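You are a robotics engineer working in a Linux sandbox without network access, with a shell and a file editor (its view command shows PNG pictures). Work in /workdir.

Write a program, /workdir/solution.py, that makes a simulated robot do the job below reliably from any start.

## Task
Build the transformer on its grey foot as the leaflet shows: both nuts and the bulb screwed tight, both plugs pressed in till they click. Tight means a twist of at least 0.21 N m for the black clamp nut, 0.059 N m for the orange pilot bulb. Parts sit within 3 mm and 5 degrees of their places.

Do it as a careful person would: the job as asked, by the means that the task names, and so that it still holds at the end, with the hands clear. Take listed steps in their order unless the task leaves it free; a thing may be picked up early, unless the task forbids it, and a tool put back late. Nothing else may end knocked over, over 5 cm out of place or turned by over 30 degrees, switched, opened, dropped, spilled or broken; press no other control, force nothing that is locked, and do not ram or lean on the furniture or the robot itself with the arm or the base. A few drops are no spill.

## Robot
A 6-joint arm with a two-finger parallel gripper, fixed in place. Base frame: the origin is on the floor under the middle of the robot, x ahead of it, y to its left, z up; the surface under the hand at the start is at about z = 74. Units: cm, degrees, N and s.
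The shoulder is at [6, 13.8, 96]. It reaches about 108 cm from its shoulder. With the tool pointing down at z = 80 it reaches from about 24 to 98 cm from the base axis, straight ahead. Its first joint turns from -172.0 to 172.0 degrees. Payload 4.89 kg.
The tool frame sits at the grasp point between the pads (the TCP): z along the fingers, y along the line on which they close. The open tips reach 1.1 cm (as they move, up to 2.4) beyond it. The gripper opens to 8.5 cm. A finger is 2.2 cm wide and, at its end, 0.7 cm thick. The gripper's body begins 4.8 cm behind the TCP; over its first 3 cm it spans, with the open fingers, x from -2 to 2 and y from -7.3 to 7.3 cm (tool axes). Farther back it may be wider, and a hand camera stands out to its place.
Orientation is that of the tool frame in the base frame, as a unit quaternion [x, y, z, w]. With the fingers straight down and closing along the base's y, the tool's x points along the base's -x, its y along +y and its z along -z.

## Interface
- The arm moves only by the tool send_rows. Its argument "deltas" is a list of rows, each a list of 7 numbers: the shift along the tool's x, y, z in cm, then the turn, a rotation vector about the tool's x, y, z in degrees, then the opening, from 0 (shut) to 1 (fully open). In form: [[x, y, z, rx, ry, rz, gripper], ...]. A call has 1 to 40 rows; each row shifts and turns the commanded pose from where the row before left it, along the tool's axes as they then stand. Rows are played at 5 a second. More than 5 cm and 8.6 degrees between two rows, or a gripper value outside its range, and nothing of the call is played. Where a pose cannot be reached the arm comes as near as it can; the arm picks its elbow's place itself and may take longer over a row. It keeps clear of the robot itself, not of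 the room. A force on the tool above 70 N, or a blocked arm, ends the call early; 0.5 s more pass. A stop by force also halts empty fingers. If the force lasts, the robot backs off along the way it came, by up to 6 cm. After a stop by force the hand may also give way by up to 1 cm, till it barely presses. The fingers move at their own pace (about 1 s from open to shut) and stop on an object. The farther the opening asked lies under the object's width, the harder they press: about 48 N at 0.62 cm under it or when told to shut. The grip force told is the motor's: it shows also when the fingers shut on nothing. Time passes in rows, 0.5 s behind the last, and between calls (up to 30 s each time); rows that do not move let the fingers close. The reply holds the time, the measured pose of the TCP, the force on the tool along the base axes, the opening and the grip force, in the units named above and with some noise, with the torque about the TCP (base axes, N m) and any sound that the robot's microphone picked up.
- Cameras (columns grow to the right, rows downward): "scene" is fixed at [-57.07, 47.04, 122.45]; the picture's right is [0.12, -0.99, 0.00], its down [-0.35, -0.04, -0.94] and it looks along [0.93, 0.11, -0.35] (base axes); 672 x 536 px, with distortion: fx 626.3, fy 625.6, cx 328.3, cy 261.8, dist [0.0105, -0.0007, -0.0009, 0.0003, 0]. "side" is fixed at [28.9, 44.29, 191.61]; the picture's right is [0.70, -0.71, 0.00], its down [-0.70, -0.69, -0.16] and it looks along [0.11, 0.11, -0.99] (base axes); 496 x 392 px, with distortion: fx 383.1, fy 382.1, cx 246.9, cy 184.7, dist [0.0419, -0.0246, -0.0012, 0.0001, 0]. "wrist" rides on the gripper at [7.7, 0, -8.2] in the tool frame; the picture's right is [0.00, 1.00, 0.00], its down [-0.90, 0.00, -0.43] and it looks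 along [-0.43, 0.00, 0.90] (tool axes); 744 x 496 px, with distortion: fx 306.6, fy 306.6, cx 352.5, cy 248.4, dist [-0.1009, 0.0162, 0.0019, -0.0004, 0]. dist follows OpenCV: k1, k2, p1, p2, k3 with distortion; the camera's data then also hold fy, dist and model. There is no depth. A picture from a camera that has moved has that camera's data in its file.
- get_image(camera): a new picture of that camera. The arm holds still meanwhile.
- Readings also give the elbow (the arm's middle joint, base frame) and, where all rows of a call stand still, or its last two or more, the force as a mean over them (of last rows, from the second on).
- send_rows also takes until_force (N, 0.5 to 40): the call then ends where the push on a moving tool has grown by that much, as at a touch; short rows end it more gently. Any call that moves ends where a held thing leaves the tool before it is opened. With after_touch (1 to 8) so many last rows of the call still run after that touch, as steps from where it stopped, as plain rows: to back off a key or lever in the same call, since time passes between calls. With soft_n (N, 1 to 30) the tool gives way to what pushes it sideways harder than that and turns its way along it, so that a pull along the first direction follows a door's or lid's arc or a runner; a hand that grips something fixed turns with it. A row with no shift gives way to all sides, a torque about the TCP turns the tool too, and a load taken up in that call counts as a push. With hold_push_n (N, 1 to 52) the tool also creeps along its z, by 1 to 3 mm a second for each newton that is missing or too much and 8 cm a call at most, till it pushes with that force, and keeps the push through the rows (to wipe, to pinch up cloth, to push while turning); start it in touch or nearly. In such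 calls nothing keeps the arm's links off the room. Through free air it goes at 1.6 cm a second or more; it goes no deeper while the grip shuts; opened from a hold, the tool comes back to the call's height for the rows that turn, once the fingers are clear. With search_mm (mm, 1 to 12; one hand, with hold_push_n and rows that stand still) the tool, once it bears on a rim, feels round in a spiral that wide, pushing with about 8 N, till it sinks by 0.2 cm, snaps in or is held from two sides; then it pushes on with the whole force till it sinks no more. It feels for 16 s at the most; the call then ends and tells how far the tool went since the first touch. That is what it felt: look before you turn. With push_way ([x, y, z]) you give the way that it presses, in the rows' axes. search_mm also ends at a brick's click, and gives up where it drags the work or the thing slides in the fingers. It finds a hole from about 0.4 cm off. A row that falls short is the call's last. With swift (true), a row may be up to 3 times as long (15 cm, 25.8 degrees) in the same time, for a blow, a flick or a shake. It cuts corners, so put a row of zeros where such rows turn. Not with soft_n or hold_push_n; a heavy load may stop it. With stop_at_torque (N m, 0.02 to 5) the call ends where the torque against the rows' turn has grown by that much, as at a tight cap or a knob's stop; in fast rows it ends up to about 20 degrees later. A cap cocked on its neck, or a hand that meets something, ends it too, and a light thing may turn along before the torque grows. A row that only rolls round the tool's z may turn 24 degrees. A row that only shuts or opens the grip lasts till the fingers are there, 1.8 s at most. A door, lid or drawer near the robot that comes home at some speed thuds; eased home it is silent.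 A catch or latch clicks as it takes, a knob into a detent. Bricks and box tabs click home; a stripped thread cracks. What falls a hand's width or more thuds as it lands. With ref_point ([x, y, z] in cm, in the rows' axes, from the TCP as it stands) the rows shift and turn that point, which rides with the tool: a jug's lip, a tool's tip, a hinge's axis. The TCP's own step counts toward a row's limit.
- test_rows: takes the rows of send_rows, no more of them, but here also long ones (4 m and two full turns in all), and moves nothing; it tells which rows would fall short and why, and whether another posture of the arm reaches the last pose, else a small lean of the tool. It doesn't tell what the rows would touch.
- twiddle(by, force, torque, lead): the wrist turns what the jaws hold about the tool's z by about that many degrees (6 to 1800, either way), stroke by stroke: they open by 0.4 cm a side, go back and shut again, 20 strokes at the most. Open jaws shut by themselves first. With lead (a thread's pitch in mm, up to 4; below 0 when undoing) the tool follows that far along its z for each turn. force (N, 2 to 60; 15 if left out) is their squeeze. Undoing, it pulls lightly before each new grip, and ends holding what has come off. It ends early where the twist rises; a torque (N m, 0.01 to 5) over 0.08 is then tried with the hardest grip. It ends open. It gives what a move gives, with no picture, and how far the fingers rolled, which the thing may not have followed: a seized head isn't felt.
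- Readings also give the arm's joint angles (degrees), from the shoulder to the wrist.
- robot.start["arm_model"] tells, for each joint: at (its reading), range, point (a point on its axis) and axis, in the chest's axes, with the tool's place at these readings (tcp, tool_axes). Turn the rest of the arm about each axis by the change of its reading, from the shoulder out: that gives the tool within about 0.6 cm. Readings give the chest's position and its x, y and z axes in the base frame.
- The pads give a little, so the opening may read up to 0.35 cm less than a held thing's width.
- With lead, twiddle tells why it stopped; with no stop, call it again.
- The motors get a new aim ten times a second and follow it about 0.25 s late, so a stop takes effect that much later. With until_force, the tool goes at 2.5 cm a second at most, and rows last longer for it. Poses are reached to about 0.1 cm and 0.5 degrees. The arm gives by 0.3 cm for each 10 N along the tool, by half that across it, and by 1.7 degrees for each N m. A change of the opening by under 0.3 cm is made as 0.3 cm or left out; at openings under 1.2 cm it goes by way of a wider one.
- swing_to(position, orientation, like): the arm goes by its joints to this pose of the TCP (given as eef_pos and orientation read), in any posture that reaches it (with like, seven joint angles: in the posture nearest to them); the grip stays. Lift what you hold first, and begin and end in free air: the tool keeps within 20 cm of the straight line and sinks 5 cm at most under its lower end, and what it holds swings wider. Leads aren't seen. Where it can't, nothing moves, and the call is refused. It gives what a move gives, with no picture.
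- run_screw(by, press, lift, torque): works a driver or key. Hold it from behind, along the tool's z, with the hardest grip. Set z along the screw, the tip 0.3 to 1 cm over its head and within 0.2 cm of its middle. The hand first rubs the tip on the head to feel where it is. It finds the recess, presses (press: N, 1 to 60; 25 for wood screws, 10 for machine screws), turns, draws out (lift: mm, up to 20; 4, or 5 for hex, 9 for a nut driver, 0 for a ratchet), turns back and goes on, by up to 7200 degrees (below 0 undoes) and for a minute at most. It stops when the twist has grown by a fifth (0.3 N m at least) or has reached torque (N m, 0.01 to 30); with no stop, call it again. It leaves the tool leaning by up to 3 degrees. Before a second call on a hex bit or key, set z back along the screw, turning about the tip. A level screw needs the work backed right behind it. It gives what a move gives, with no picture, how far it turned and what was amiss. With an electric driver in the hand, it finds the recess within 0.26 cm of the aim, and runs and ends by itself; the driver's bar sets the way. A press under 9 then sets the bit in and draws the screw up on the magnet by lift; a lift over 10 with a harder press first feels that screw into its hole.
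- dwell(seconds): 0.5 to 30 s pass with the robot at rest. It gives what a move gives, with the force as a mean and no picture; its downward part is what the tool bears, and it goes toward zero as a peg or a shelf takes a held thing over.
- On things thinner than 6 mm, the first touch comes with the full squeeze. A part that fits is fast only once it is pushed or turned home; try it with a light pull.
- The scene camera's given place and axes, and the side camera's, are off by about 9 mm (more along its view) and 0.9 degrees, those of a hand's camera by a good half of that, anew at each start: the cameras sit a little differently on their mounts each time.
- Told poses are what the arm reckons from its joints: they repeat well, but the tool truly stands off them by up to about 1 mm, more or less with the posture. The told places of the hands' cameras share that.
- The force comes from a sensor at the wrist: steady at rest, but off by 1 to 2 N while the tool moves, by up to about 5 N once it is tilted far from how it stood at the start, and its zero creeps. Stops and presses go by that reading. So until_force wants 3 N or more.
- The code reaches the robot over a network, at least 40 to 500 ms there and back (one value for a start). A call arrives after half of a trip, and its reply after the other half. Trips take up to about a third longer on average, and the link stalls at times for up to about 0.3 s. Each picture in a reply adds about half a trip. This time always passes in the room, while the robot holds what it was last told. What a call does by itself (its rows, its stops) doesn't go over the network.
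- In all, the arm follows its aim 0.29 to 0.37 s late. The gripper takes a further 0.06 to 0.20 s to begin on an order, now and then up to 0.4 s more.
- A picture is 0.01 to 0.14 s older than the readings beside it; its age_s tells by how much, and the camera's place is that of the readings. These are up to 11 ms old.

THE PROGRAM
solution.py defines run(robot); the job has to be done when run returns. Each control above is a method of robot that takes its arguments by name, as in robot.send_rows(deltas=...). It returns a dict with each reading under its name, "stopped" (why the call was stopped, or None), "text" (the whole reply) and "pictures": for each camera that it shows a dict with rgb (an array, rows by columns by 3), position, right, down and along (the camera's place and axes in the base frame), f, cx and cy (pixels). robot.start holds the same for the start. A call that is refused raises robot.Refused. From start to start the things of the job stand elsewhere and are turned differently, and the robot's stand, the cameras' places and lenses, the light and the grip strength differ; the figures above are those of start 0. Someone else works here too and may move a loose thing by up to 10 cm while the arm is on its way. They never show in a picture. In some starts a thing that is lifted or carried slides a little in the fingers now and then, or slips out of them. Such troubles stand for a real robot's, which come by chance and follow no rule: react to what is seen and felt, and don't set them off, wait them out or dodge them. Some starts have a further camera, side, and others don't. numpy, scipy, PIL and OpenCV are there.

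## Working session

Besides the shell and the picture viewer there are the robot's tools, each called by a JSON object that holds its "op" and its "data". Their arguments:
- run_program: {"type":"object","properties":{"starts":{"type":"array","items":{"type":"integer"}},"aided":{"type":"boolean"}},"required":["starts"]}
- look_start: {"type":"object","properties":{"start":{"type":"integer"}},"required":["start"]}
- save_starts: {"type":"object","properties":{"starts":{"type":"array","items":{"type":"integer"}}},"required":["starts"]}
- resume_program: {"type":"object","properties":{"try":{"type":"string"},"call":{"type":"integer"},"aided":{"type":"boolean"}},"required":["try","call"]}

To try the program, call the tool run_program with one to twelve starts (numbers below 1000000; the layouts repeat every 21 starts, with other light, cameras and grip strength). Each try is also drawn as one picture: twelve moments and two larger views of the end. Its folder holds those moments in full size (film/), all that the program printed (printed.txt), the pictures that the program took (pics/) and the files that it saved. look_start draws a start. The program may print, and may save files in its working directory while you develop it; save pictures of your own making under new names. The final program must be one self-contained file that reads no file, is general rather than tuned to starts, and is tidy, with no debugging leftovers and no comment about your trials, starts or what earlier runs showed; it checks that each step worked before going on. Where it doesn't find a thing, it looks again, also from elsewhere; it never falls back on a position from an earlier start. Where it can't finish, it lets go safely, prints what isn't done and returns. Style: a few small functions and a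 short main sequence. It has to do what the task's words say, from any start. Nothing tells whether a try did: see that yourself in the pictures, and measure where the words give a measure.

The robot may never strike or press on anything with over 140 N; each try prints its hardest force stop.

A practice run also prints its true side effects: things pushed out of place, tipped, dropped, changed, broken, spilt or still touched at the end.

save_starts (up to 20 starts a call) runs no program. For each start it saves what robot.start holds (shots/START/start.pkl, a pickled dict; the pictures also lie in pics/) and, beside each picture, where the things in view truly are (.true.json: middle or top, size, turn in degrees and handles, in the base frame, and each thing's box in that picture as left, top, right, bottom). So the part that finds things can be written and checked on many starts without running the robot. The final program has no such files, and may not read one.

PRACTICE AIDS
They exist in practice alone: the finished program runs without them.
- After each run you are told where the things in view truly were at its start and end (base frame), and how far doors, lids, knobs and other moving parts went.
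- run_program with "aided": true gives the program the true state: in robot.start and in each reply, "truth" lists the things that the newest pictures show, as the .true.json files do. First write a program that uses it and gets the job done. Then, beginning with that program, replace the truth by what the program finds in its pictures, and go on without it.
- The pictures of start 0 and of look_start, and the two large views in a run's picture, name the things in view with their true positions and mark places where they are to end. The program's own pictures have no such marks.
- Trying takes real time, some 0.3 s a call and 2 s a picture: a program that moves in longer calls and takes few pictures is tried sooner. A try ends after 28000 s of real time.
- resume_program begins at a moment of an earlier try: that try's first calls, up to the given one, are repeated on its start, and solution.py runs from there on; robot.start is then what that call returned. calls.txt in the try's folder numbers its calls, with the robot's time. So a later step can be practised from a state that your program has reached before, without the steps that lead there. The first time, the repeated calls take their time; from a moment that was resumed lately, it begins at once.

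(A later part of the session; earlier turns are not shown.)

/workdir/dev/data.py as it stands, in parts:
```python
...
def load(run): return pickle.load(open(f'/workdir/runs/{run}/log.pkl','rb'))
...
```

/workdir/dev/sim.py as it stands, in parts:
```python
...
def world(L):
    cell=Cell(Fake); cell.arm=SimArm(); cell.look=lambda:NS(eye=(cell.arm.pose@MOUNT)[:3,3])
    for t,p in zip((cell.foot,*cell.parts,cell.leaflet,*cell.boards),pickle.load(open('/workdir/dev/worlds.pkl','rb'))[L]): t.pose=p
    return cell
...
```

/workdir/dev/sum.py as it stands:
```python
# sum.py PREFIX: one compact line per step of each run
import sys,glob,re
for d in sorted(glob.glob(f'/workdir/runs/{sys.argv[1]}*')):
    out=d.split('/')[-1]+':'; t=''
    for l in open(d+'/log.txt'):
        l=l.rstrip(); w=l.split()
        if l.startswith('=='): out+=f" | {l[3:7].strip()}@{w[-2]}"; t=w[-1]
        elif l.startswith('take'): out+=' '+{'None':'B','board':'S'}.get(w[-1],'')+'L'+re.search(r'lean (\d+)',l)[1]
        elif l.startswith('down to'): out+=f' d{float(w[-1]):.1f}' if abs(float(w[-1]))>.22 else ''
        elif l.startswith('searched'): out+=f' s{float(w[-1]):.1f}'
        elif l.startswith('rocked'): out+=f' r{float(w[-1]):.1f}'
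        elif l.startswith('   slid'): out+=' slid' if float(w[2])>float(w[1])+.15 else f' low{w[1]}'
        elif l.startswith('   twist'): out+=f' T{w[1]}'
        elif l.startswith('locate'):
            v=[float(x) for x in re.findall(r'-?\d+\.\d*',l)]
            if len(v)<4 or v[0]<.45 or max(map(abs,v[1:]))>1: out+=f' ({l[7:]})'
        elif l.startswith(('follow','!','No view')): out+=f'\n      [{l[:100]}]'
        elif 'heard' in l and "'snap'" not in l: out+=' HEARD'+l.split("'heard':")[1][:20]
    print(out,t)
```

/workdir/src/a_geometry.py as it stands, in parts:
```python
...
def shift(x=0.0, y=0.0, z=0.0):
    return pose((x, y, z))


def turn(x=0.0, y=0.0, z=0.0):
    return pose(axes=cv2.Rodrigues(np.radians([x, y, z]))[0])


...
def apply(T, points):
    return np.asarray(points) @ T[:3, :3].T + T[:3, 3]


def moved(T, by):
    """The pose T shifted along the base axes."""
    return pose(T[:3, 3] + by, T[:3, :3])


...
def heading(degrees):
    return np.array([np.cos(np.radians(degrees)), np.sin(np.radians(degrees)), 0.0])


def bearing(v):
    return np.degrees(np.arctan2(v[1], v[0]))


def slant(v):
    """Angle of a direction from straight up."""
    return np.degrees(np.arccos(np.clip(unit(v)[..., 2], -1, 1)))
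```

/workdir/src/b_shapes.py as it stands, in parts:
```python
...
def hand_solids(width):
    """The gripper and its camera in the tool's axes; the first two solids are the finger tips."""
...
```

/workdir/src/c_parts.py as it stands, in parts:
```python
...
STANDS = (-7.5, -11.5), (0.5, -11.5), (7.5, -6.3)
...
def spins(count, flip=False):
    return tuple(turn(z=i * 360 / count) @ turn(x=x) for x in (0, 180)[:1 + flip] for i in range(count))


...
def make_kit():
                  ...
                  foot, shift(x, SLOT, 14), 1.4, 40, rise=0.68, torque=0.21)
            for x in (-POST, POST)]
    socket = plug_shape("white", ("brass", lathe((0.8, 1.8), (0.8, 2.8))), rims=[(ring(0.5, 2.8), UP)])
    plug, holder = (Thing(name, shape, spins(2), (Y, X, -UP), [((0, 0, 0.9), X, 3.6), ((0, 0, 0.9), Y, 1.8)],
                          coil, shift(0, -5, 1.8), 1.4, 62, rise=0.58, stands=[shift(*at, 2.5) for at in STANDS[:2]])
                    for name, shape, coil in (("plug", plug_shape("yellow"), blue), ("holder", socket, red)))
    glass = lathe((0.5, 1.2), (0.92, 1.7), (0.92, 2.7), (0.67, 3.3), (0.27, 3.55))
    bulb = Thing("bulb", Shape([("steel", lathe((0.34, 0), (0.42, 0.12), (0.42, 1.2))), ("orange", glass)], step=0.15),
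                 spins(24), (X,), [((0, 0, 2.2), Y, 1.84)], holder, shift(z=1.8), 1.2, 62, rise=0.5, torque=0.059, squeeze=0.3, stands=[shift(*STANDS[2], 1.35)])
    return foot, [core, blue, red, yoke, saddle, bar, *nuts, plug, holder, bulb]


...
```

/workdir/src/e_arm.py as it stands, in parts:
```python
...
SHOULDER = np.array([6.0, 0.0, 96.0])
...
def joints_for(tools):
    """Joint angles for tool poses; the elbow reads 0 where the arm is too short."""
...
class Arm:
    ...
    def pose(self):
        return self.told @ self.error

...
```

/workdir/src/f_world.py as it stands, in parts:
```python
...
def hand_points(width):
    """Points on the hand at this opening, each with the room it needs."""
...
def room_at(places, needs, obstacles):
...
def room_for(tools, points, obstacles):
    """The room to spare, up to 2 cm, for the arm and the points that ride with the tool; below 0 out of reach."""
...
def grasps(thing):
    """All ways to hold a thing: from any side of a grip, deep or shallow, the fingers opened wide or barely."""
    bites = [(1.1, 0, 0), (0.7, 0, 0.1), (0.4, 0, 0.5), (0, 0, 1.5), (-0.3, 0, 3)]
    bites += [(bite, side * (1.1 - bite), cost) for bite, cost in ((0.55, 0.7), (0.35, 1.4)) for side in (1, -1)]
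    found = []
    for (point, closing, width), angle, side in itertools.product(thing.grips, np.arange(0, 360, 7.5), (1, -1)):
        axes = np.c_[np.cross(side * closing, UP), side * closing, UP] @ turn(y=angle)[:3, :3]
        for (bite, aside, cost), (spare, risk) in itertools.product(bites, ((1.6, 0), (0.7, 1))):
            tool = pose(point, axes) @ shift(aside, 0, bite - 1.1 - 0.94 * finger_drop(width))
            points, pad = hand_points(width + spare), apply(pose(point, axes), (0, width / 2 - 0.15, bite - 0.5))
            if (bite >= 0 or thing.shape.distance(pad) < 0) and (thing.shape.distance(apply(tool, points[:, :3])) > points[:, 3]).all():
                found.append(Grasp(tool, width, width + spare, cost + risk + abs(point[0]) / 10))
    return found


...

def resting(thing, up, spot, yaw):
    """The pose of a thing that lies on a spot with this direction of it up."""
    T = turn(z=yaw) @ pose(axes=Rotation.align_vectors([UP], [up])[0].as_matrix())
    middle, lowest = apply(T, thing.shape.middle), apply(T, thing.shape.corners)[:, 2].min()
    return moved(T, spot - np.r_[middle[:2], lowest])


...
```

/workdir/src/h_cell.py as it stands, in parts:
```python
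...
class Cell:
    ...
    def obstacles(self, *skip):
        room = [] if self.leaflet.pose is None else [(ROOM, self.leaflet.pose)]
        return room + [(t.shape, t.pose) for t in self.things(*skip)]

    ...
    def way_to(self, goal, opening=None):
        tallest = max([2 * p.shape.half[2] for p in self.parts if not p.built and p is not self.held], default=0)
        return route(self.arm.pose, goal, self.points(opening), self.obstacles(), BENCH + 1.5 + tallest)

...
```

```bash
cd /workdir && python dev/sum.py 021; grep -n -B6 -A3 "stopped.*70\|70 N" runs/021_start3/log.txt | cut -c1-260 | head -40; cat dev/logged.py
```

```text
021_start0: | park@32 SL59 slid d0.5 s0.3 r0.3 | core@57 L0 slid | blue@79 L0 | red@101 L6 | yoke@123 L3 HEARD 'thud'}
      [! Trouble: the arm stopped on its way: stopped in row 7: the held thing left the tool; the commanded] (yoke 0.55 [-14.78   2.14  -1.41])
      [! Trouble: no place to look from.] L7 | sadd@193 BL9
      [! Trouble: no free way.]
      [! Trouble('no free way')] t=468
021_start2: | park@32
      [! Trouble: there is no way to take the bulb.]
      [! Trouble: there is no way to take the bulb.] | core@56 L0 | blue@78 L0 | red@100 L9 | yoke@122 L1 | sadd@144 L2 slid d0.6 | bar@172 L2 | nut@194 L1 d0.8 s0.1 | nut@217
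      [! Trouble: there is no way to take the nut.]
      [! Trouble: there is no way to take the nut.]
      [! Trouble: there is no way to take the nut.]
      [! Trouble('there is no way to take the nut')] t=537
021_start3: | park@32
      [! Trouble: there is no way to take the bulb.]
      [! Trouble: there is no way to take the bulb.] | core@56 L0 | blue@78 L0 | red@100 L0 | yoke@122 L1 | sadd@144 L19 | bar@166 L2 d0.6 s-0.0 | nut@189 L1 | nut@211 L8 | plug@233 L50 d0.2 | hold@265
      [! Trouble: there is no way to take the holder.]
      [! Trouble: there is no way to take the holder.]
      [! Trouble: there is no way to take the holder.]
      [! Trouble('there is no way to take the holder')] t=763
342-sits plug [-0.03 -0.11  0.71] [ 0.1  -1.05 -1.11] 0.93
343-  #256 561s 2  p=43.03 59.31 89.29 F=0.7 1.0 0.7 M=-0.08 0.02 -0.04 w=0.0/34  
344-  #257 566s 19  p=42.09 55.77 88.57 F=0.5 -0.6 0.5 M=0.14 0.06 -0.01 w=0.0/34  
345-  #258 pic 92 plug
346-  #259 567s 3  p=42.08 55.78 86.63 F=1.1 -0.1 0.6 M=0.03 0.15 -0.01 w=0.0/33  
347-  #260 570s 6 until_force=5 p=42.06 55.81 84.38 F=0.8 -0.7 0.7 M=0.11 0.12 0.00 w=0.0/33 stopped in row 6: touch 
348:  #261 571s 15 hold_push_n=50 p=42.05 55.80 83.80 F=-1.1 -1.4 10.0 M=0.06 0.12 0.00 w=0.0/33 stopped in row 4: the force on the tool passed its limit at 70 N (the readings are from after the stop) {'heard': 'snap', 'stops so far': '1, the hardest at 70 N'}
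349:  #262 573s 5  p=42.10 55.83 88.76 F=0.5 -0.5 -0.2 M=0.08 0.10 -0.01 w=0.0/34  {'stops so far': '1, the hardest at 70 N'}
350-  #263 pic 93 plug
351:  #264 576s 10  p=44.62 58.17 89.37 F=0.3 0.6 0.7 M=-0.07 0.05 -0.07 w=0.0/34  {'stops so far': '1, the hardest at 70 N'}
352-  #265 pic 94 plug
353-sits plug [-0.04 -0.08  0.  ] [-0.89 -0.5  -0.71] 0.97
354-== holder 265 t=763
355:  #266 580s 13  p=75.29 69.67 81.77 F=0.7 0.2 -0.1 M=0.00 0.11 0.06 w=0.0/34  {'stops so far': '1, the hardest at 70 N'}
356-  #267 pic 95 holder
357:  #268 582s 7  p=71.00 71.15 82.32 F=0.1 -1.6 -0.3 M=0.18 0.02 0.10 w=0.0/34  {'stops so far': '1, the hardest at 70 N'}
358-  #269 pic 96 holder
359-locate holder 1.08 [-0.02 -0.01 -0.04]
360-! Trouble: there is no way to take the holder.
361:  #270 591s 2  p=71.01 71.15 82.29 F=-0.2 -1.1 -0.6 M=0.23 -0.03 0.10 w=3.0/0  {'stops so far': '1, the hardest at 70 N'}
362:  #271 593s 5  p=68.86 68.79 86.15 F=-0.4 -1.0 -0.9 M=0.14 -0.01 0.05 w=3.0/0  {'stops so far': '1, the hardest at 70 N'}
363:  #272 596s 13  p=45.60 44.22 103.38 F=-0.8 -0.6 0.5 M=-0.09 0.03 -0.01 w=3.0/0  {'stops so far': '1, the hardest at 70 N'}
364-  #273 pic 97 holder
365:  #274 600s 13  p=38.79 65.68 99.81 F=0.4 0.6 1.4 M=-0.05 -0.01 -0.06 w=3.0/0  {'stops so far': '1, the hardest at 70 N'}
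366-  #275 pic 98 holder
367:  #276 605s 17  p=46.12 51.80 115.61 F=0.2 -0.1 0.8 M=0.06 0.13 0.02 w=3.0/0  {'stops so far': '1, the hardest at 70 N'}
368-  #277 pic 99 holder
369:  #278 608s 10  p=70.57 53.11 94.67 F=1.1 -0.3 0.3 M=0.08 0.06 0.02 w=3.0/0  {'stops so far': '1, the hardest at 70 N'}
370-  #279 pic 100 holder
371:  #280 611s 8  p=62.73 60.75 94.11 F=0.3 -0.8 0.1 M=0.13 0.01 0.04 w=3.0/0  {'stops so far': '1, the hardest at 70 N'}
372-  #281 pic 101 holder
373:  #282 615s 14  p=66.72 51.20 94.04 F=0.4 -0.3 -0.1 M=0.06 0.15 0.03 w=3.0/0  {'stops so far': '1, the hardest at 70 N'}
374-  #283 pic 102 holder
375:  #284 618s 10  p=75.65 69.91 82.01 F=0.4 0.2 0.6 M=-0.02 0.08 0.04 w=3.0/0  {'stops so far': '1, the hardest at 70 N'}
376-  #285 pic 103 holder
377:  #286 621s 7  p=71.43 71.46 82.64 F=0.1 -1.9 -0.4 M=0.26 -0.01 0.12 w=3.0/0  {'stops so far': '1, the hardest at 70 N'}
378-  #287 pic 104 holder
379-locate holder 1.0 [ 0.01 -0.01 -0.  ]
380-! Trouble: there is no way to take the holder.
381:  #288 629s 2  p=71.43 71.45 82.61 F=-0.1 -1.5 -0.9 M=0.22 -0.01 0.11 w=4.2/0  {'stops so far': '1, the hardest at 70 N'}
import sys,pickle,time; sys.path.insert(0,'/workdir/src')
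import numpy as np, cv2
np.set_printoptions(precision=2,suppress=True,linewidth=220)
USUAL=('stopped','text','clock','eef_pos','orientation','ft_force','torque','gripper_width','grip_force','joint angles','elbow',"joints allow a turn about the tool's z of",'chest position','chest axes','truth','pictures','mean force')
class Logged:
    """Wraps the robot: one line a call, pictures and truth kept."""
    def __init__(s,robot):
        s.robot=robot; s.start=robot.start; s.Refused=robot.Refused; s.n=0; s.log=[]; s.tag=''; s.truth={}; s.last=robot.start
        s.note(robot.start); s.out=sys.stdout; sys.stdout=open('log.txt','w',buffering=1)
        for c,p in (robot.start.get('pictures') or {}).items(): s.keep(c,p,robot.start.get('truth'))
    def note(s,r):
        for t in r.get('truth') or []:
            L=s.truth.setdefault(t['name'],[])
            if 'nut' in t['name']:
                L[:]=[o for o in L if np.linalg.norm(np.subtract(o['centre'],t['centre']))>2][-1:]+[t]
            else: L[:]=[t]
    def keep(s,cam,p,truth):
        p=dict(p); p['png']=cv2.imencode('.png',p.pop('rgb'),[cv2.IMWRITE_PNG_COMPRESSION,1])[1]
        s.log.append(dict(n=s.n,tag=s.tag,cam=cam,pic=p,truth=truth,r={k:s.last[k] for k in('eef_pos','orientation','gripper_width','clock')}))
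    def save(s,**more): pickle.dump(dict(log=s.log,truth=s.truth,**more),open('log.pkl','wb')); sys.stdout=s.out; print(''.join(l[:200] for l in open('log.txt') if l.startswith('!'))[-1500:])
    def __getattr__(s,name):
        def call(**k):
            r=getattr(s.robot,name)(**k); s.n+=1; s.note(r)
            if name=='get_image': s.keep(k['camera'],r['pictures'][k['camera']],r.get('truth')); print(f'  #{s.n} pic {len(s.log)-1} {s.tag}',flush=True); return r
            if 'eef_pos' in r:
                s.last=r; opts=' '.join(f'{a}={b}' for a,b in k.items() if a not in('deltas','push_way'))
                f=lambda v,n=2:' '.join(f'{x:.{n}f}' for x in v)
                print(f"  #{s.n} {r['clock']:.0f}s {name if name!='send_rows' else len(k['deltas'])} {opts} p={f(r['eef_pos'])} F={f(r.get('mean force',r['ft_force']),1)} M={f(r['torque'])} w={r['gripper_width']}/{r['grip_force']:.0f}",(r['stopped'] or '').split(';')[0].replace('the force on the tool changed by as much as was asked','touch'),{a:b for a,b in r.items() if a not in USUAL and not a.startswith('stopped')} or '',flush=True)
            return r
        return call
def load(run):
    import glob
    D=pickle.load(open(sorted(glob.glob(f'/workdir/runs/{run}*/log.pkl'))[-1],'rb'))
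    return D
def picture(l): return {**l['pic'],'rgb':cv2.imdecode(l['pic']['png'],1)}
```

```bash
cd /workdir && sed -n '/== yoke/,$p' runs/021_start0/log.txt | cut -c1-200 | grep -v " pic " | sed -n '8,75p'
```

```text
  #131 319s 3  p=9.70 85.11 80.62 F=-0.1 -0.9 0.2 M=0.19 0.04 0.00 w=3.56/0  
  #132 322s 3 until_force=8 p=9.73 85.19 77.56 F=-0.1 -1.0 0.2 M=0.19 0.00 0.01 w=3.56/0  
  #133 323s 2  p=9.73 85.18 77.57 F=-0.2 -0.9 0.2 M=0.12 0.04 0.00 w=2.0/48  
  #134 325s 4  p=9.75 85.23 81.59 F=-0.4 -0.8 -3.0 M=0.11 -0.05 -0.01 w=2.0/47  
  #135 328s 15  p=32.42 72.11 92.26 F=-0.7 -0.5 -0.7 M=0.05 -0.09 0.00 w=0.0/39 stopped in row 7: the held thing left the tool {'heard': 'thud'}
! Trouble: the arm stopped on its way: stopped in row 7: the held thing left the tool; the commanded pose is now the measured one.
  #136 329s 2  p=32.39 72.12 92.26 F=-1.1 -0.7 -0.5 M=0.13 -0.14 0.01 w=3.0/0  
  #137 331s 5  p=32.41 72.11 97.30 F=-0.3 -0.6 -0.6 M=0.07 -0.01 -0.03 w=3.0/0  
  #138 334s 7  p=43.82 54.57 101.34 F=0.0 -0.9 -0.6 M=0.06 0.01 0.00 w=3.0/0  
  #140 337s 10  p=48.85 62.39 99.82 F=-0.2 -1.7 -0.4 M=0.20 0.05 -0.05 w=3.0/0  
  #142 341s 11  p=31.47 55.82 98.16 F=0.1 0.4 1.2 M=-0.27 0.12 -0.11 w=3.0/0  
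  #144 344s 7  p=28.33 70.19 86.34 F=-0.1 0.6 -0.8 M=-0.06 -0.05 0.00 w=3.0/0  
  #146 347s 8  p=34.00 68.42 86.53 F=-1.1 -0.6 -0.4 M=0.13 -0.12 -0.05 w=3.0/0  
locate yoke 0.55 [-14.78   2.14  -1.41]
! Trouble: no place to look from.
  #148 350s 2  p=33.99 68.42 86.53 F=-1.0 -0.8 -0.3 M=0.17 -0.10 -0.05 w=4.2/0  
  #149 352s 5  p=34.67 66.90 91.22 F=-0.6 -1.0 -1.2 M=0.23 0.05 -0.01 w=4.2/0  
  #150 354s 7  p=44.82 55.38 101.45 F=-0.0 -0.9 -0.8 M=0.04 0.04 0.00 w=4.2/0  
  #152 358s 10  p=32.00 54.57 98.38 F=0.8 0.6 1.4 M=-0.14 0.27 0.00 w=4.2/0  
  #154 361s 10  p=48.57 63.68 99.40 F=-0.8 -1.8 -0.2 M=0.24 0.09 -0.07 w=4.2/0  
  #156 365s 10  p=19.47 51.62 100.19 F=-0.3 -1.2 -0.2 M=0.12 0.09 0.00 w=4.2/0  
  #158 368s 9  p=-1.78 72.47 100.10 F=-0.5 -0.6 -0.7 M=0.14 0.01 0.00 w=4.2/0  
  #160 371s 8  p=16.71 88.20 99.48 F=0.3 0.9 0.3 M=-0.06 -0.01 0.00 w=4.2/0  
  #162 375s 9  p=40.73 72.61 100.38 F=-0.1 -0.7 -0.6 M=0.05 0.04 0.00 w=4.2/0  
  #164 378s 9  p=62.33 51.14 100.33 F=-0.2 -0.1 -0.1 M=-0.07 -0.11 -0.01 w=4.2/0  
  #166 382s 9  p=81.55 31.55 100.54 F=0.2 -0.4 -0.1 M=-0.01 0.05 -0.01 w=4.2/0  
  #168 385s 9  p=62.37 7.77 100.34 F=-0.7 -1.6 -0.7 M=0.20 -0.08 -0.01 w=4.2/0  
  #170 388s 9  p=41.09 28.72 100.29 F=-0.3 -0.4 -0.8 M=0.15 0.05 -0.01 w=4.2/0  
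  #172 404s 14  p=20.92 72.68 88.14 F=-0.6 0.0 -0.4 M=0.06 -0.10 -0.01 w=4.2/0  
  #174 407s 10  p=19.93 68.80 87.54 F=-0.3 0.1 0.1 M=-0.04 0.00 0.00 w=4.2/0  
locate yoke 0.91 [ 0.11  0.26 -0.05]
  #176 410s 2  p=19.93 68.80 87.54 F=-0.1 0.2 -0.0 M=0.00 -0.05 -0.01 w=3.6/0  
  #177 413s 8  p=21.71 72.41 82.52 F=-0.6 -0.5 -0.3 M=0.10 -0.01 0.00 w=3.6/0  
take yoke shift [0.04 0.04] [0.92 0.9 ] lean 7.0 grasp [ 0.22  0.   -1.69] [0. 1. 0.] [-0.13  0.    0.99] 3.6 core
  #179 415s 3  p=21.48 72.62 80.56 F=0.1 -0.9 -0.7 M=0.23 0.06 0.00 w=3.6/0  
  #180 417s 3 until_force=8 p=21.27 72.90 77.64 F=-0.1 -0.9 -0.1 M=0.21 -0.01 0.00 w=3.6/0  
  #181 419s 2  p=21.27 72.90 77.64 F=-0.2 -1.0 0.1 M=0.05 -0.02 0.02 w=2.0/48  
  #182 421s 4  p=21.28 72.89 81.59 F=0.1 -0.1 -4.3 M=0.06 0.05 -0.01 w=2.0/48  
  #183 424s 11  p=43.55 57.22 88.30 F=0.2 -0.3 -3.2 M=0.10 0.03 0.00 w=2.0/48  
   held [-0.01  0.   -0.01] [ 0.01 -0.19  0.05] 0.87
      base [ 0.02 -0.02 -0.  ] [-0.    0.02  0.23] 0.71
  #185 426s 3  p=43.58 57.23 87.23 F=-0.6 -0.6 -2.9 M=0.13 -0.10 -0.03 w=2.0/48  
   held [ 0.  0. -0.] [-0.01  0.04  0.05] 0.81
      base [-0.  0.  0.] [-0.   -0.   -0.02] 0.67
  #187 428s 3  p=43.57 57.22 86.75 F=-0.8 -0.9 -3.0 M=0.17 -0.07 -0.01 w=2.0/47  
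  #188 430s 5 until_force=7 p=43.64 57.28 86.35 F=-0.4 -0.8 -3.2 M=0.13 -0.03 0.01 w=2.0/48 stopped in row 5: touch 
down to -0.04
  #189 432s 2  p=43.64 57.28 86.35 F=-0.4 -0.8 -1.0 M=0.15 -0.04 -0.01 w=3.64/0  
  #190 434s 5  p=43.99 56.77 91.28 F=-0.4 -0.7 -0.4 M=0.09 -0.03 -0.01 w=3.64/0  
  #192 438s 13  p=43.19 57.43 96.97 F=-0.1 0.0 -0.8 M=0.00 0.03 -0.01 w=3.64/0  
sits yoke [ 0.06  0.07 -0.1 ] [ 0.23  0.16 -0.38] 0.92
== saddle 193 t=468
  #194 441s 10  p=35.06 85.91 83.80 F=0.1 0.1 -0.3 M=0.03 0.08 0.05 w=3.64/0  
  #196 445s 12  p=30.37 87.72 82.10 F=0.4 1.0 0.8 M=-0.27 0.09 -0.09 w=3.64/0  
locate saddle 1.15 [-0.02 -0.06  0.09]
  #198 450s 2  p=30.38 87.72 82.10 F=0.3 1.1 0.7 M=-0.24 0.12 -0.06 w=5.24/0  
  #199 454s 17  p=36.13 88.96 82.07 F=-0.6 -0.1 -0.9 M=0.04 -0.06 -0.01 w=5.24/0  
take saddle shift [0.06 3.32] [0.84 0.95] lean 9.0 grasp [0.   0.3  2.96] [1. 0. 0.] [ 0.   -0.13 -0.99] 5.2 None
  #201 456s 3  p=36.29 89.56 79.98 F=0.2 0.0 0.8 M=-0.01 0.05 0.01 w=5.24/0  
  #202 459s 3 until_force=8 p=36.63 89.71 77.05 F=0.4 -0.0 -0.0 M=-0.04 0.04 0.00 w=5.24/0  
  #203 461s 2  p=36.63 89.71 77.09 F=0.4 -0.1 0.2 M=0.01 0.05 0.00 w=3.44/48  
  #204 462s 4  p=36.67 89.69 81.03 F=-0.4 -1.3 -0.4 M=0.18 -0.06 0.00 w=3.44/48  
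! Trouble: no free way.
  #205 465s 5 until_force=25 p=36.59 89.62 83.81 F=-0.5 0.3 -0.8 M=-0.06 -0.06 -0.04 w=3.44/48  
Traceback (most recent call last):
  File "/workdir/src/i_job.py", line 289, in persist
    return step(cell, thing)
  File "/workdir/src/i_job.py", line 235, in mount
```

```bash
cd /workdir && python - <<'EOF'
import re
def sub(path, a, b):
    s=open(path).read(); assert s.count(a)==1,(path,a,s.count(a)); open(path,'w').write(s.replace(a,b))
sub('src/c_parts.py','''spins(24), (X,), [((0, 0, 2.2), Y, 1.84)], holder, shift(z=1.8), 1.2, 62, rise=0.5, torque=0.059, squeeze=0.3, stands=[shift(*STANDS[2], 1.35)])''',
'''spins(24), (X,), [*(((0, 0, z), Y, 1.84) for z in (2.2, 2.6, 1.75)), ((0, 0, 1.775), UP, 3.55)],
                 holder, shift(z=1.8), 1.2, 62, rise=0.5, torque=0.059, squeeze=0.3, stands=[shift(*STANDS[2], 1.35)])''')
sub('src/f_world.py','''    for (point, closing, width), angle, side in itertools.product(thing.grips, np.arange(0, 360, 7.5), (1, -1)):
        axes = np.c_[np.cross(side * closing, UP), side * closing, UP] @ turn(y=angle)[:3, :3]
''','''    for (rank, (point, closing, width)), angle, side in itertools.product(enumerate(thing.grips), np.arange(0, 360, 7.5), (1, -1)):
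        along = X if closing[2] else UP
        axes = np.c_[np.cross(side * closing, along), side * closing, along] @ turn(y=angle)[:3, :3]
''')
sub('src/f_world.py','cost + risk + abs(point[0]) / 10))','cost + risk + abs(point[0]) / 10 + rank / 10))')
sub('src/f_world.py','''def resting(thing, up, spot, yaw):''','''def drags(thing, obstacles):
    """Ways to draw a thing nearer and into the open with the shut finger tips on its top, best first: (tool pose, shift)."""
    skin, middle = apply(thing.pose, thing.shape.skin), apply(thing.pose, thing.shape.middle)
    top = skin[np.argmax(skin[:, 2] - np.linalg.norm((skin - middle)[:, :2], axis=1) / 2)]
    tips = np.vstack(hand_solids(0)[:2])
    tools = [turn(z=bearing(middle - SHOULDER) + way) @ turn(y=180 - lean) @ turn(z=roll)
             for way in range(-45, 46, 15) for lean in range(0, 61, 6) for roll in range(0, 360, 30)]
    touches = [ends[ends[:, 2] < ends[:, 2].min() + 0.1].mean(0) for ends in (apply(T, tips) for T in tools)]
    tools = np.array([moved(T, top - touch) for T, touch in zip(tools, touches)])
    flanks = skin[skin[:, 2] > skin[:, 2].min() + 0.4]

    def leeway(by):
        """The least room that the thing has on its way, and how well it lies at its end."""
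        way = room_at(flanks + np.linspace(0.2, 1, 5)[:, None, None] * by, np.zeros(1), obstacles).min()
        return way, room_at(middle + by + 0.5 * UP, np.zeros(1), obstacles) - np.linalg.norm((middle + by - SHOULDER)[:2]).clip(92)

    shifts = [length * heading(way) for length in (2, 3.5, 5) for way in range(0, 360, 15)]
    for by in sorted((by for by in shifts if leeway(by)[0] > 0), key=lambda by: -leeway(by)[1]):
        room = np.minimum(*(room_for(np.array([moved(T, share * by) for T in tools]), hand_points(0), obstacles) for share in (0, 1)))
        for i in np.argsort(slant(-tools[:, :3, 2]) / 60 - room.clip(max=0.8))[:3]:
            if room[i] > -0.1:
                yield tools[i], by


def resting(thing, up, spot, yaw):''')
EOF
cd dev && cat > t_drag.py <<'EOF'
from sim import *
for a in sys.argv[1:]:
    L,k=map(int,a.split(':')); cell=world(L)
    if k<10:
        for p in cell.parts[:k]: p.pose=p.base.pose@p.seat; p.built=True
    th=cell.parts[k]; obs=cell.obstacles(th); m=apply(th.pose,th.shape.middle); t=time.time()
    print(L,th.name,m,'r %.1f'%np.linalg.norm(m[:2]-SHOULDER[:2]),'z',th.pose[:3,2],[apply(inv(b.pose),m) for b in cell.boards])
    for tool,by in itertools.islice(drags(th,obs),4):
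        print('   lean %.0f'%slant(-tool[:3,2]),'q',joints_for(tool).round(),'by',by,'gain %.1f'%(np.linalg.norm(m[:2]-SHOULDER[:2])-np.linalg.norm((m+by)[:2]-SHOULDER[:2])),'room',room_for(np.array([tool]),hand_points(0),obs),'way',cell.way_to(moved(tool,2*UP),.01) is not None,'%.1fs'%(time.time()-t))
EOF
OMP_NUM_THREADS=1 python t_drag.py 2:7 2:6 3:9 17:6 17:7
```

```text
2 nut [109.5   25.33  74.71] r 106.6 z [ 0.41  0.15 -0.9 ] [array([61.35, 30.08,  0.76]), array([-5.99, 28.44,  0.8 ])]Traceback (most recent call last):
  File "/workdir/dev/t_drag.py", line 8, in <module>
    for tool,by in itertools.islice(drags(th,obs),4):
                   ~~~~~~~~~~~~~~~~^^^^^^^^^^^^^^^^^
  File "/workdir/src/f_world.py", line 192, in drags
    for by in sorted((by for by in shifts if leeway(by)[0] > 0), key=lambda by: -leeway(by)[1]):
              ~~~~~~^^^^^^^^^^^^^^^^^^^^^^^^^^^^^^^^^^^^^^^^^^^^^^^^^^^^^^^^^^^^^^^^^^^^^^^^^^^
  File "/workdir/src/f_world.py", line 192, in <genexpr>
    for by in sorted((by for by in shifts if leeway(by)[0] > 0), key=lambda by: -leeway(by)[1]):
                                             ~~~~~~^^^^
  File "/workdir/src/f_world.py", line 189, in leeway
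    return way, room_at(middle + by + 0.5 * UP, np.zeros(1), obstacles) - np.linalg.norm((middle + by - SHOULDER)[:2]).clip(92)
                ~~~~~~~^^^^^^^^^^^^^^^^^^^^^^^^^^^^^^^^^^^^^^^^^^^^^^^^
  File "/workdir/src/f_world.py", line 40, in room_at
    spare[near] = np.minimum(spare[near], body.distance(local[near]) - needs[near])
                                                        ~~~~~^^^^^^
IndexError: boolean index did not match indexed array along axis 0; size of axis is 3 but size of corresponding boolean axis is 1
```

```bash
cd /workdir && python - <<'EOF'
s=open('src/f_world.py').read()
a=s.index('    flanks = skin['); b=s.index('def resting(')
s=s[:a]+'''    others = np.vstack([apply(T, body.skin) for body, T in obstacles[1:]])
    walls = cKDTree(others[others[:, 2] > skin[:, 2].min() + 0.5, :2])

    def merit(by):
        gaps = [walls.query((skin + share * by)[:, :2])[0].min() for share in np.linspace(0, 1, 6)]
        reach = np.linalg.norm((middle + by - SHOULDER)[:2])
        return min(gaps[-1], 2.5) - max(reach, 92) - np.linalg.norm(by) / 10 - 20 * (min(gaps[1:]) < min(gaps[0], 0.6))

    for by in sorted((length * heading(way) for length in (2, 3.5, 5) for way in range(0, 360, 15)), key=merit)[:-20:-1]:
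        room = np.minimum(*(room_for(np.array([moved(T, share * by) for T in tools]), hand_points(0), obstacles) for share in (0, 1)))
        for i in np.argsort(slant(-tools[:, :3, 2]) / 60 - 3 * room.clip(max=0.6))[:3]:
            if room[i] > -0.5:
                yield tools[i], by


'''+s[b:]
open('src/f_world.py','w').write(s)
EOF
cd dev && python - <<'EOF'
from data import *
W=pickle.load(open('worlds.pkl','rb'))
for L,run,k in ((2,'021_start2',7),(3,'021_start3',9)):
    S=load(run)['states']; last=S[max(S)]
    print(max(S),[ (i,apply(p,(0,0,0)).round(1),p[:3,2].round(2)) for i,(p,b) in enumerate(last['poses']) if i in (7,8,10,11)])
EOF
grep -n "locate nut" ../runs/021_start2/log.txt; OMP_NUM_THREADS=1 python t_drag.py 2:7 2:6 3:9 17:6 17:7
```

```text
217 [(7, array([66.9, 33.8, 88.9]), array([-0.01, -0.01,  1.  ])), (8, array([109.5,  25.3,  74.7]), array([ 0.41,  0.15, -0.9 ])), (10, array([81.9,  2.5, 74.8]), array([ 0.87, -0.38,  0.32])), (11, array([86.2, -3. , 75.8]), array([ 0.56, -0.83,  0.01]))]
265 [(7, array([39. , 49.6, 88.8]), array([-0.01, -0.01,  1.  ])), (8, array([33. , 64.9, 88.8]), array([ 0.01, -0.01,  1.  ])), (10, array([74.2, 76.5, 75. ]), array([ 0.81,  0.58, -0.03])), (11, array([78. , 50.4, 76. ]), array([-0.93,  0.35, -0.02]))]
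266:locate nut 0.96 [ 0.17 -0.18  0.1 ]
299:locate nut 1.11 [-0.21  0.15  0.17]
313:locate nut 1.11 [-0.05 -0.06  0.05]
343:locate nut 1.11 [-0.24  0.22  0.08]
2 nut [109.5   25.33  74.71] r 106.6 z [ 0.41  0.15 -0.9 ] [array([61.35, 30.08,  0.76]), array([-5.99, 28.44,  0.8 ])]
   lean 60 q [   0.   90.   22.  169.   66. -135.] by [-4.83 -1.29  0.  ] gain 5.0 room [-0.47] way True 0.7s
   lean 60 q [   0.   90.   22.  169.   66. -135.] by [-5.  0.  0.] gain 4.8 room [-0.47] way True 1.2s
   lean 60 q [   0.   90.   22.  169.   66. -135.] by [-4.33 -2.5   0.  ] gain 4.8 room [-0.47] way True 1.7s
   lean 60 q [   0.   90.   22.  169.   66. -135.] by [-3.54 -3.54  0.  ] gain 4.2 room [-0.47] way True 2.4s
2 nut [63.74 15.73 74.77] r 59.8 z [-0. -0.  1.] [array([35.65, -8.98,  0.83]), array([-37.59,  -6.02,   0.77])]
   lean 0 q [  2.  32. 107. 139.  90.  32.] by [ 1.93 -0.52  0.  ] gain -1.7 room [1.45] way True 1.7s
   lean 0 q [  2.  32. 107. 139.  90.  62.] by [ 1.93 -0.52  0.  ] gain -1.7 room [1.45] way True 1.7s
   lean 0 q [  2.  32. 107. 139.  90.  92.] by [ 1.93 -0.52  0.  ] gain -1.7 room [1.45] way True 1.7s
   lean 0 q [  2.  32. 107. 139.  90.  32.] by [ 1.73 -1.    0.  ] gain -1.4 room [1.45] way True 3.1s
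3 holder [74.81 76.93 74.99] r 103.2 z [ 0.81  0.58 -0.03] [array([70.73, -2.48,  0.82]), array([ 8.26, 18.02,  1.05])]
   lean 36 q [ 40.  80.  27. 142.  85.  23.] by [-4.83  1.29  0.  ] gain 2.2 room [1.54] way True 0.8s
   lean 36 q [ 40.  79.  28. 143.  85.  -7.] by [-4.83  1.29  0.  ] gain 2.2 room [1.26] way True 0.8s
   lean 36 q [ 42.  82.  23. 140.  95. -23.] by [-4.83  1.29  0.  ] gain 2.2 room [1.27] way True 0.9s
   lean 36 q [ 40.  80.  27. 143.  85. -67.] by [-5.  0.  0.] gain 3.3 room [1.68] way True 1.6s
17 nut [79.81 72.23 75.03] r 103.3 z [-0.02  0.25  0.97] [array([77.18,  3.3 ,  1.08]), array([11.39, 17.17,  1.08])]
   lean 36 q [ 33.  80.  27. 140.  75.  68.] by [-4.83  1.29  0.  ] gain 2.5 room [0.87] way True 0.8s
   lean 36 q [ 33.  80.  25. 139.  75. 158.] by [-4.83  1.29  0.  ] gain 2.5 room [0.87] way True 0.8s
   lean 36 q [ 34.  80.  26. 139.  75.  99.] by [-4.83  1.29  0.  ] gain 2.5 room [1.05] way True 0.9s
   lean 36 q [ 34.  80.  26. 139.  75.  99.] by [-4.33  2.5   0.  ] gain 1.2 room [1.05] way True 1.5s
17 nut [66.28 84.53 74.83] r 103.8 z [ 0.   -0.01  1.  ] [array([65.73, 17.56,  0.88]), array([-0.55, 31.02,  0.88])]
   lean 48 q [  39.   84.   25.  147.   58. -154.] by [-2.5  -4.33  0.  ] gain 5.0 room [0.33] way True 0.8s
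   lean 54 q [  38.   84.   28.  156.   54. -151.] by [-2.5  -4.33  0.  ] gain 5.0 room [0.27] way True 0.9s
   lean 42 q [  40.   85.   18.  136.   62. -156.] by [-2.5  -4.33  0.  ] gain 5.0 room [0.17] way True 0.9s
   lean 54 q [  38.   84.   28.  156.   54. -151.] by [-3.54 -3.54  0.  ] gain 4.9 room [0.27] way True 1.6s
```

```bash
cd /workdir && grep -h "out of reach" runs/*/log.txt | cut -c1-330 | head; python - <<'EOF'
import pickle
S=pickle.load(open('shots/2/start.pkl','rb'))
print(S['arm_model'])
EOF
```

```text
  #128 289s 3  p=37.23 89.22 80.02 F=-0.7 -0.3 -0.1 M=0.07 -0.08 -0.01 w=4.84/0  {'out of reach, approached as far as the arm can': 'row 1 (row 1: joint 3 at its end (1 is at the shoulder); short by 0.4 cm and 1.0 degrees)'}
! Trouble: the arm stopped on its way: out of reach.
  #132 324s 5  p=37.54 88.29 86.60 F=-0.3 -0.3 -1.4 M=0.07 -0.02 0.00 w=7.24/0  {'out of reach, approached as far as the arm can': 'row 2 (row 2: joint 3 at its end (1 is at the shoulder); short by 1.7 cm and 0.0 degrees)'}
    raise Trouble(f"the arm stopped on its way: {self.reading['stopped'] or 'out of reach'}")
a_geometry.Trouble: the arm stopped on its way: out of reach
! Trouble('the arm stopped on its way: out of reach')
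{'at': [21.1, -17.59, 0.0, 114.84, 97.37, 89.92, 21.12], 'range': [[-170.0, 170.0], [-95.0, 112.0], [0.0, 0.0], [2.0, 164.0], [-66.0, 273.0], [-170.0, 170.0], [-175.0, 175.0]], 'point': [[6.0, 0.0, 0.0], [1.03, 12.87, 0.0], [1.03, 12.87, 0.0], [-6.23, -3.97, 40.51], [30.05, 10.03, 35.57], [25.47, 21.88, 35.57], [34.82, 25.5, 25.59]], 'axis': [[0.0, 0.0, 1.0], [-0.36, 0.933, 0.0], [0.0, 0.0, 0.0], [-0.36, 0.933, 0.0], [0.36, -0.933, 0.0], [-0.933, -0.36, -0.0022], [0.0015, 0.0022, -1.0]], 'slides': [False, False, False, False, False, False, False], 'tcp': [34.84, 25.53, 11.39], 'tool_axes': [[-1.0, 0.0004, -0.0015], [0.0004, 1.0, 0.0022], [0.0015, 0.0022, -1.0]]}
```

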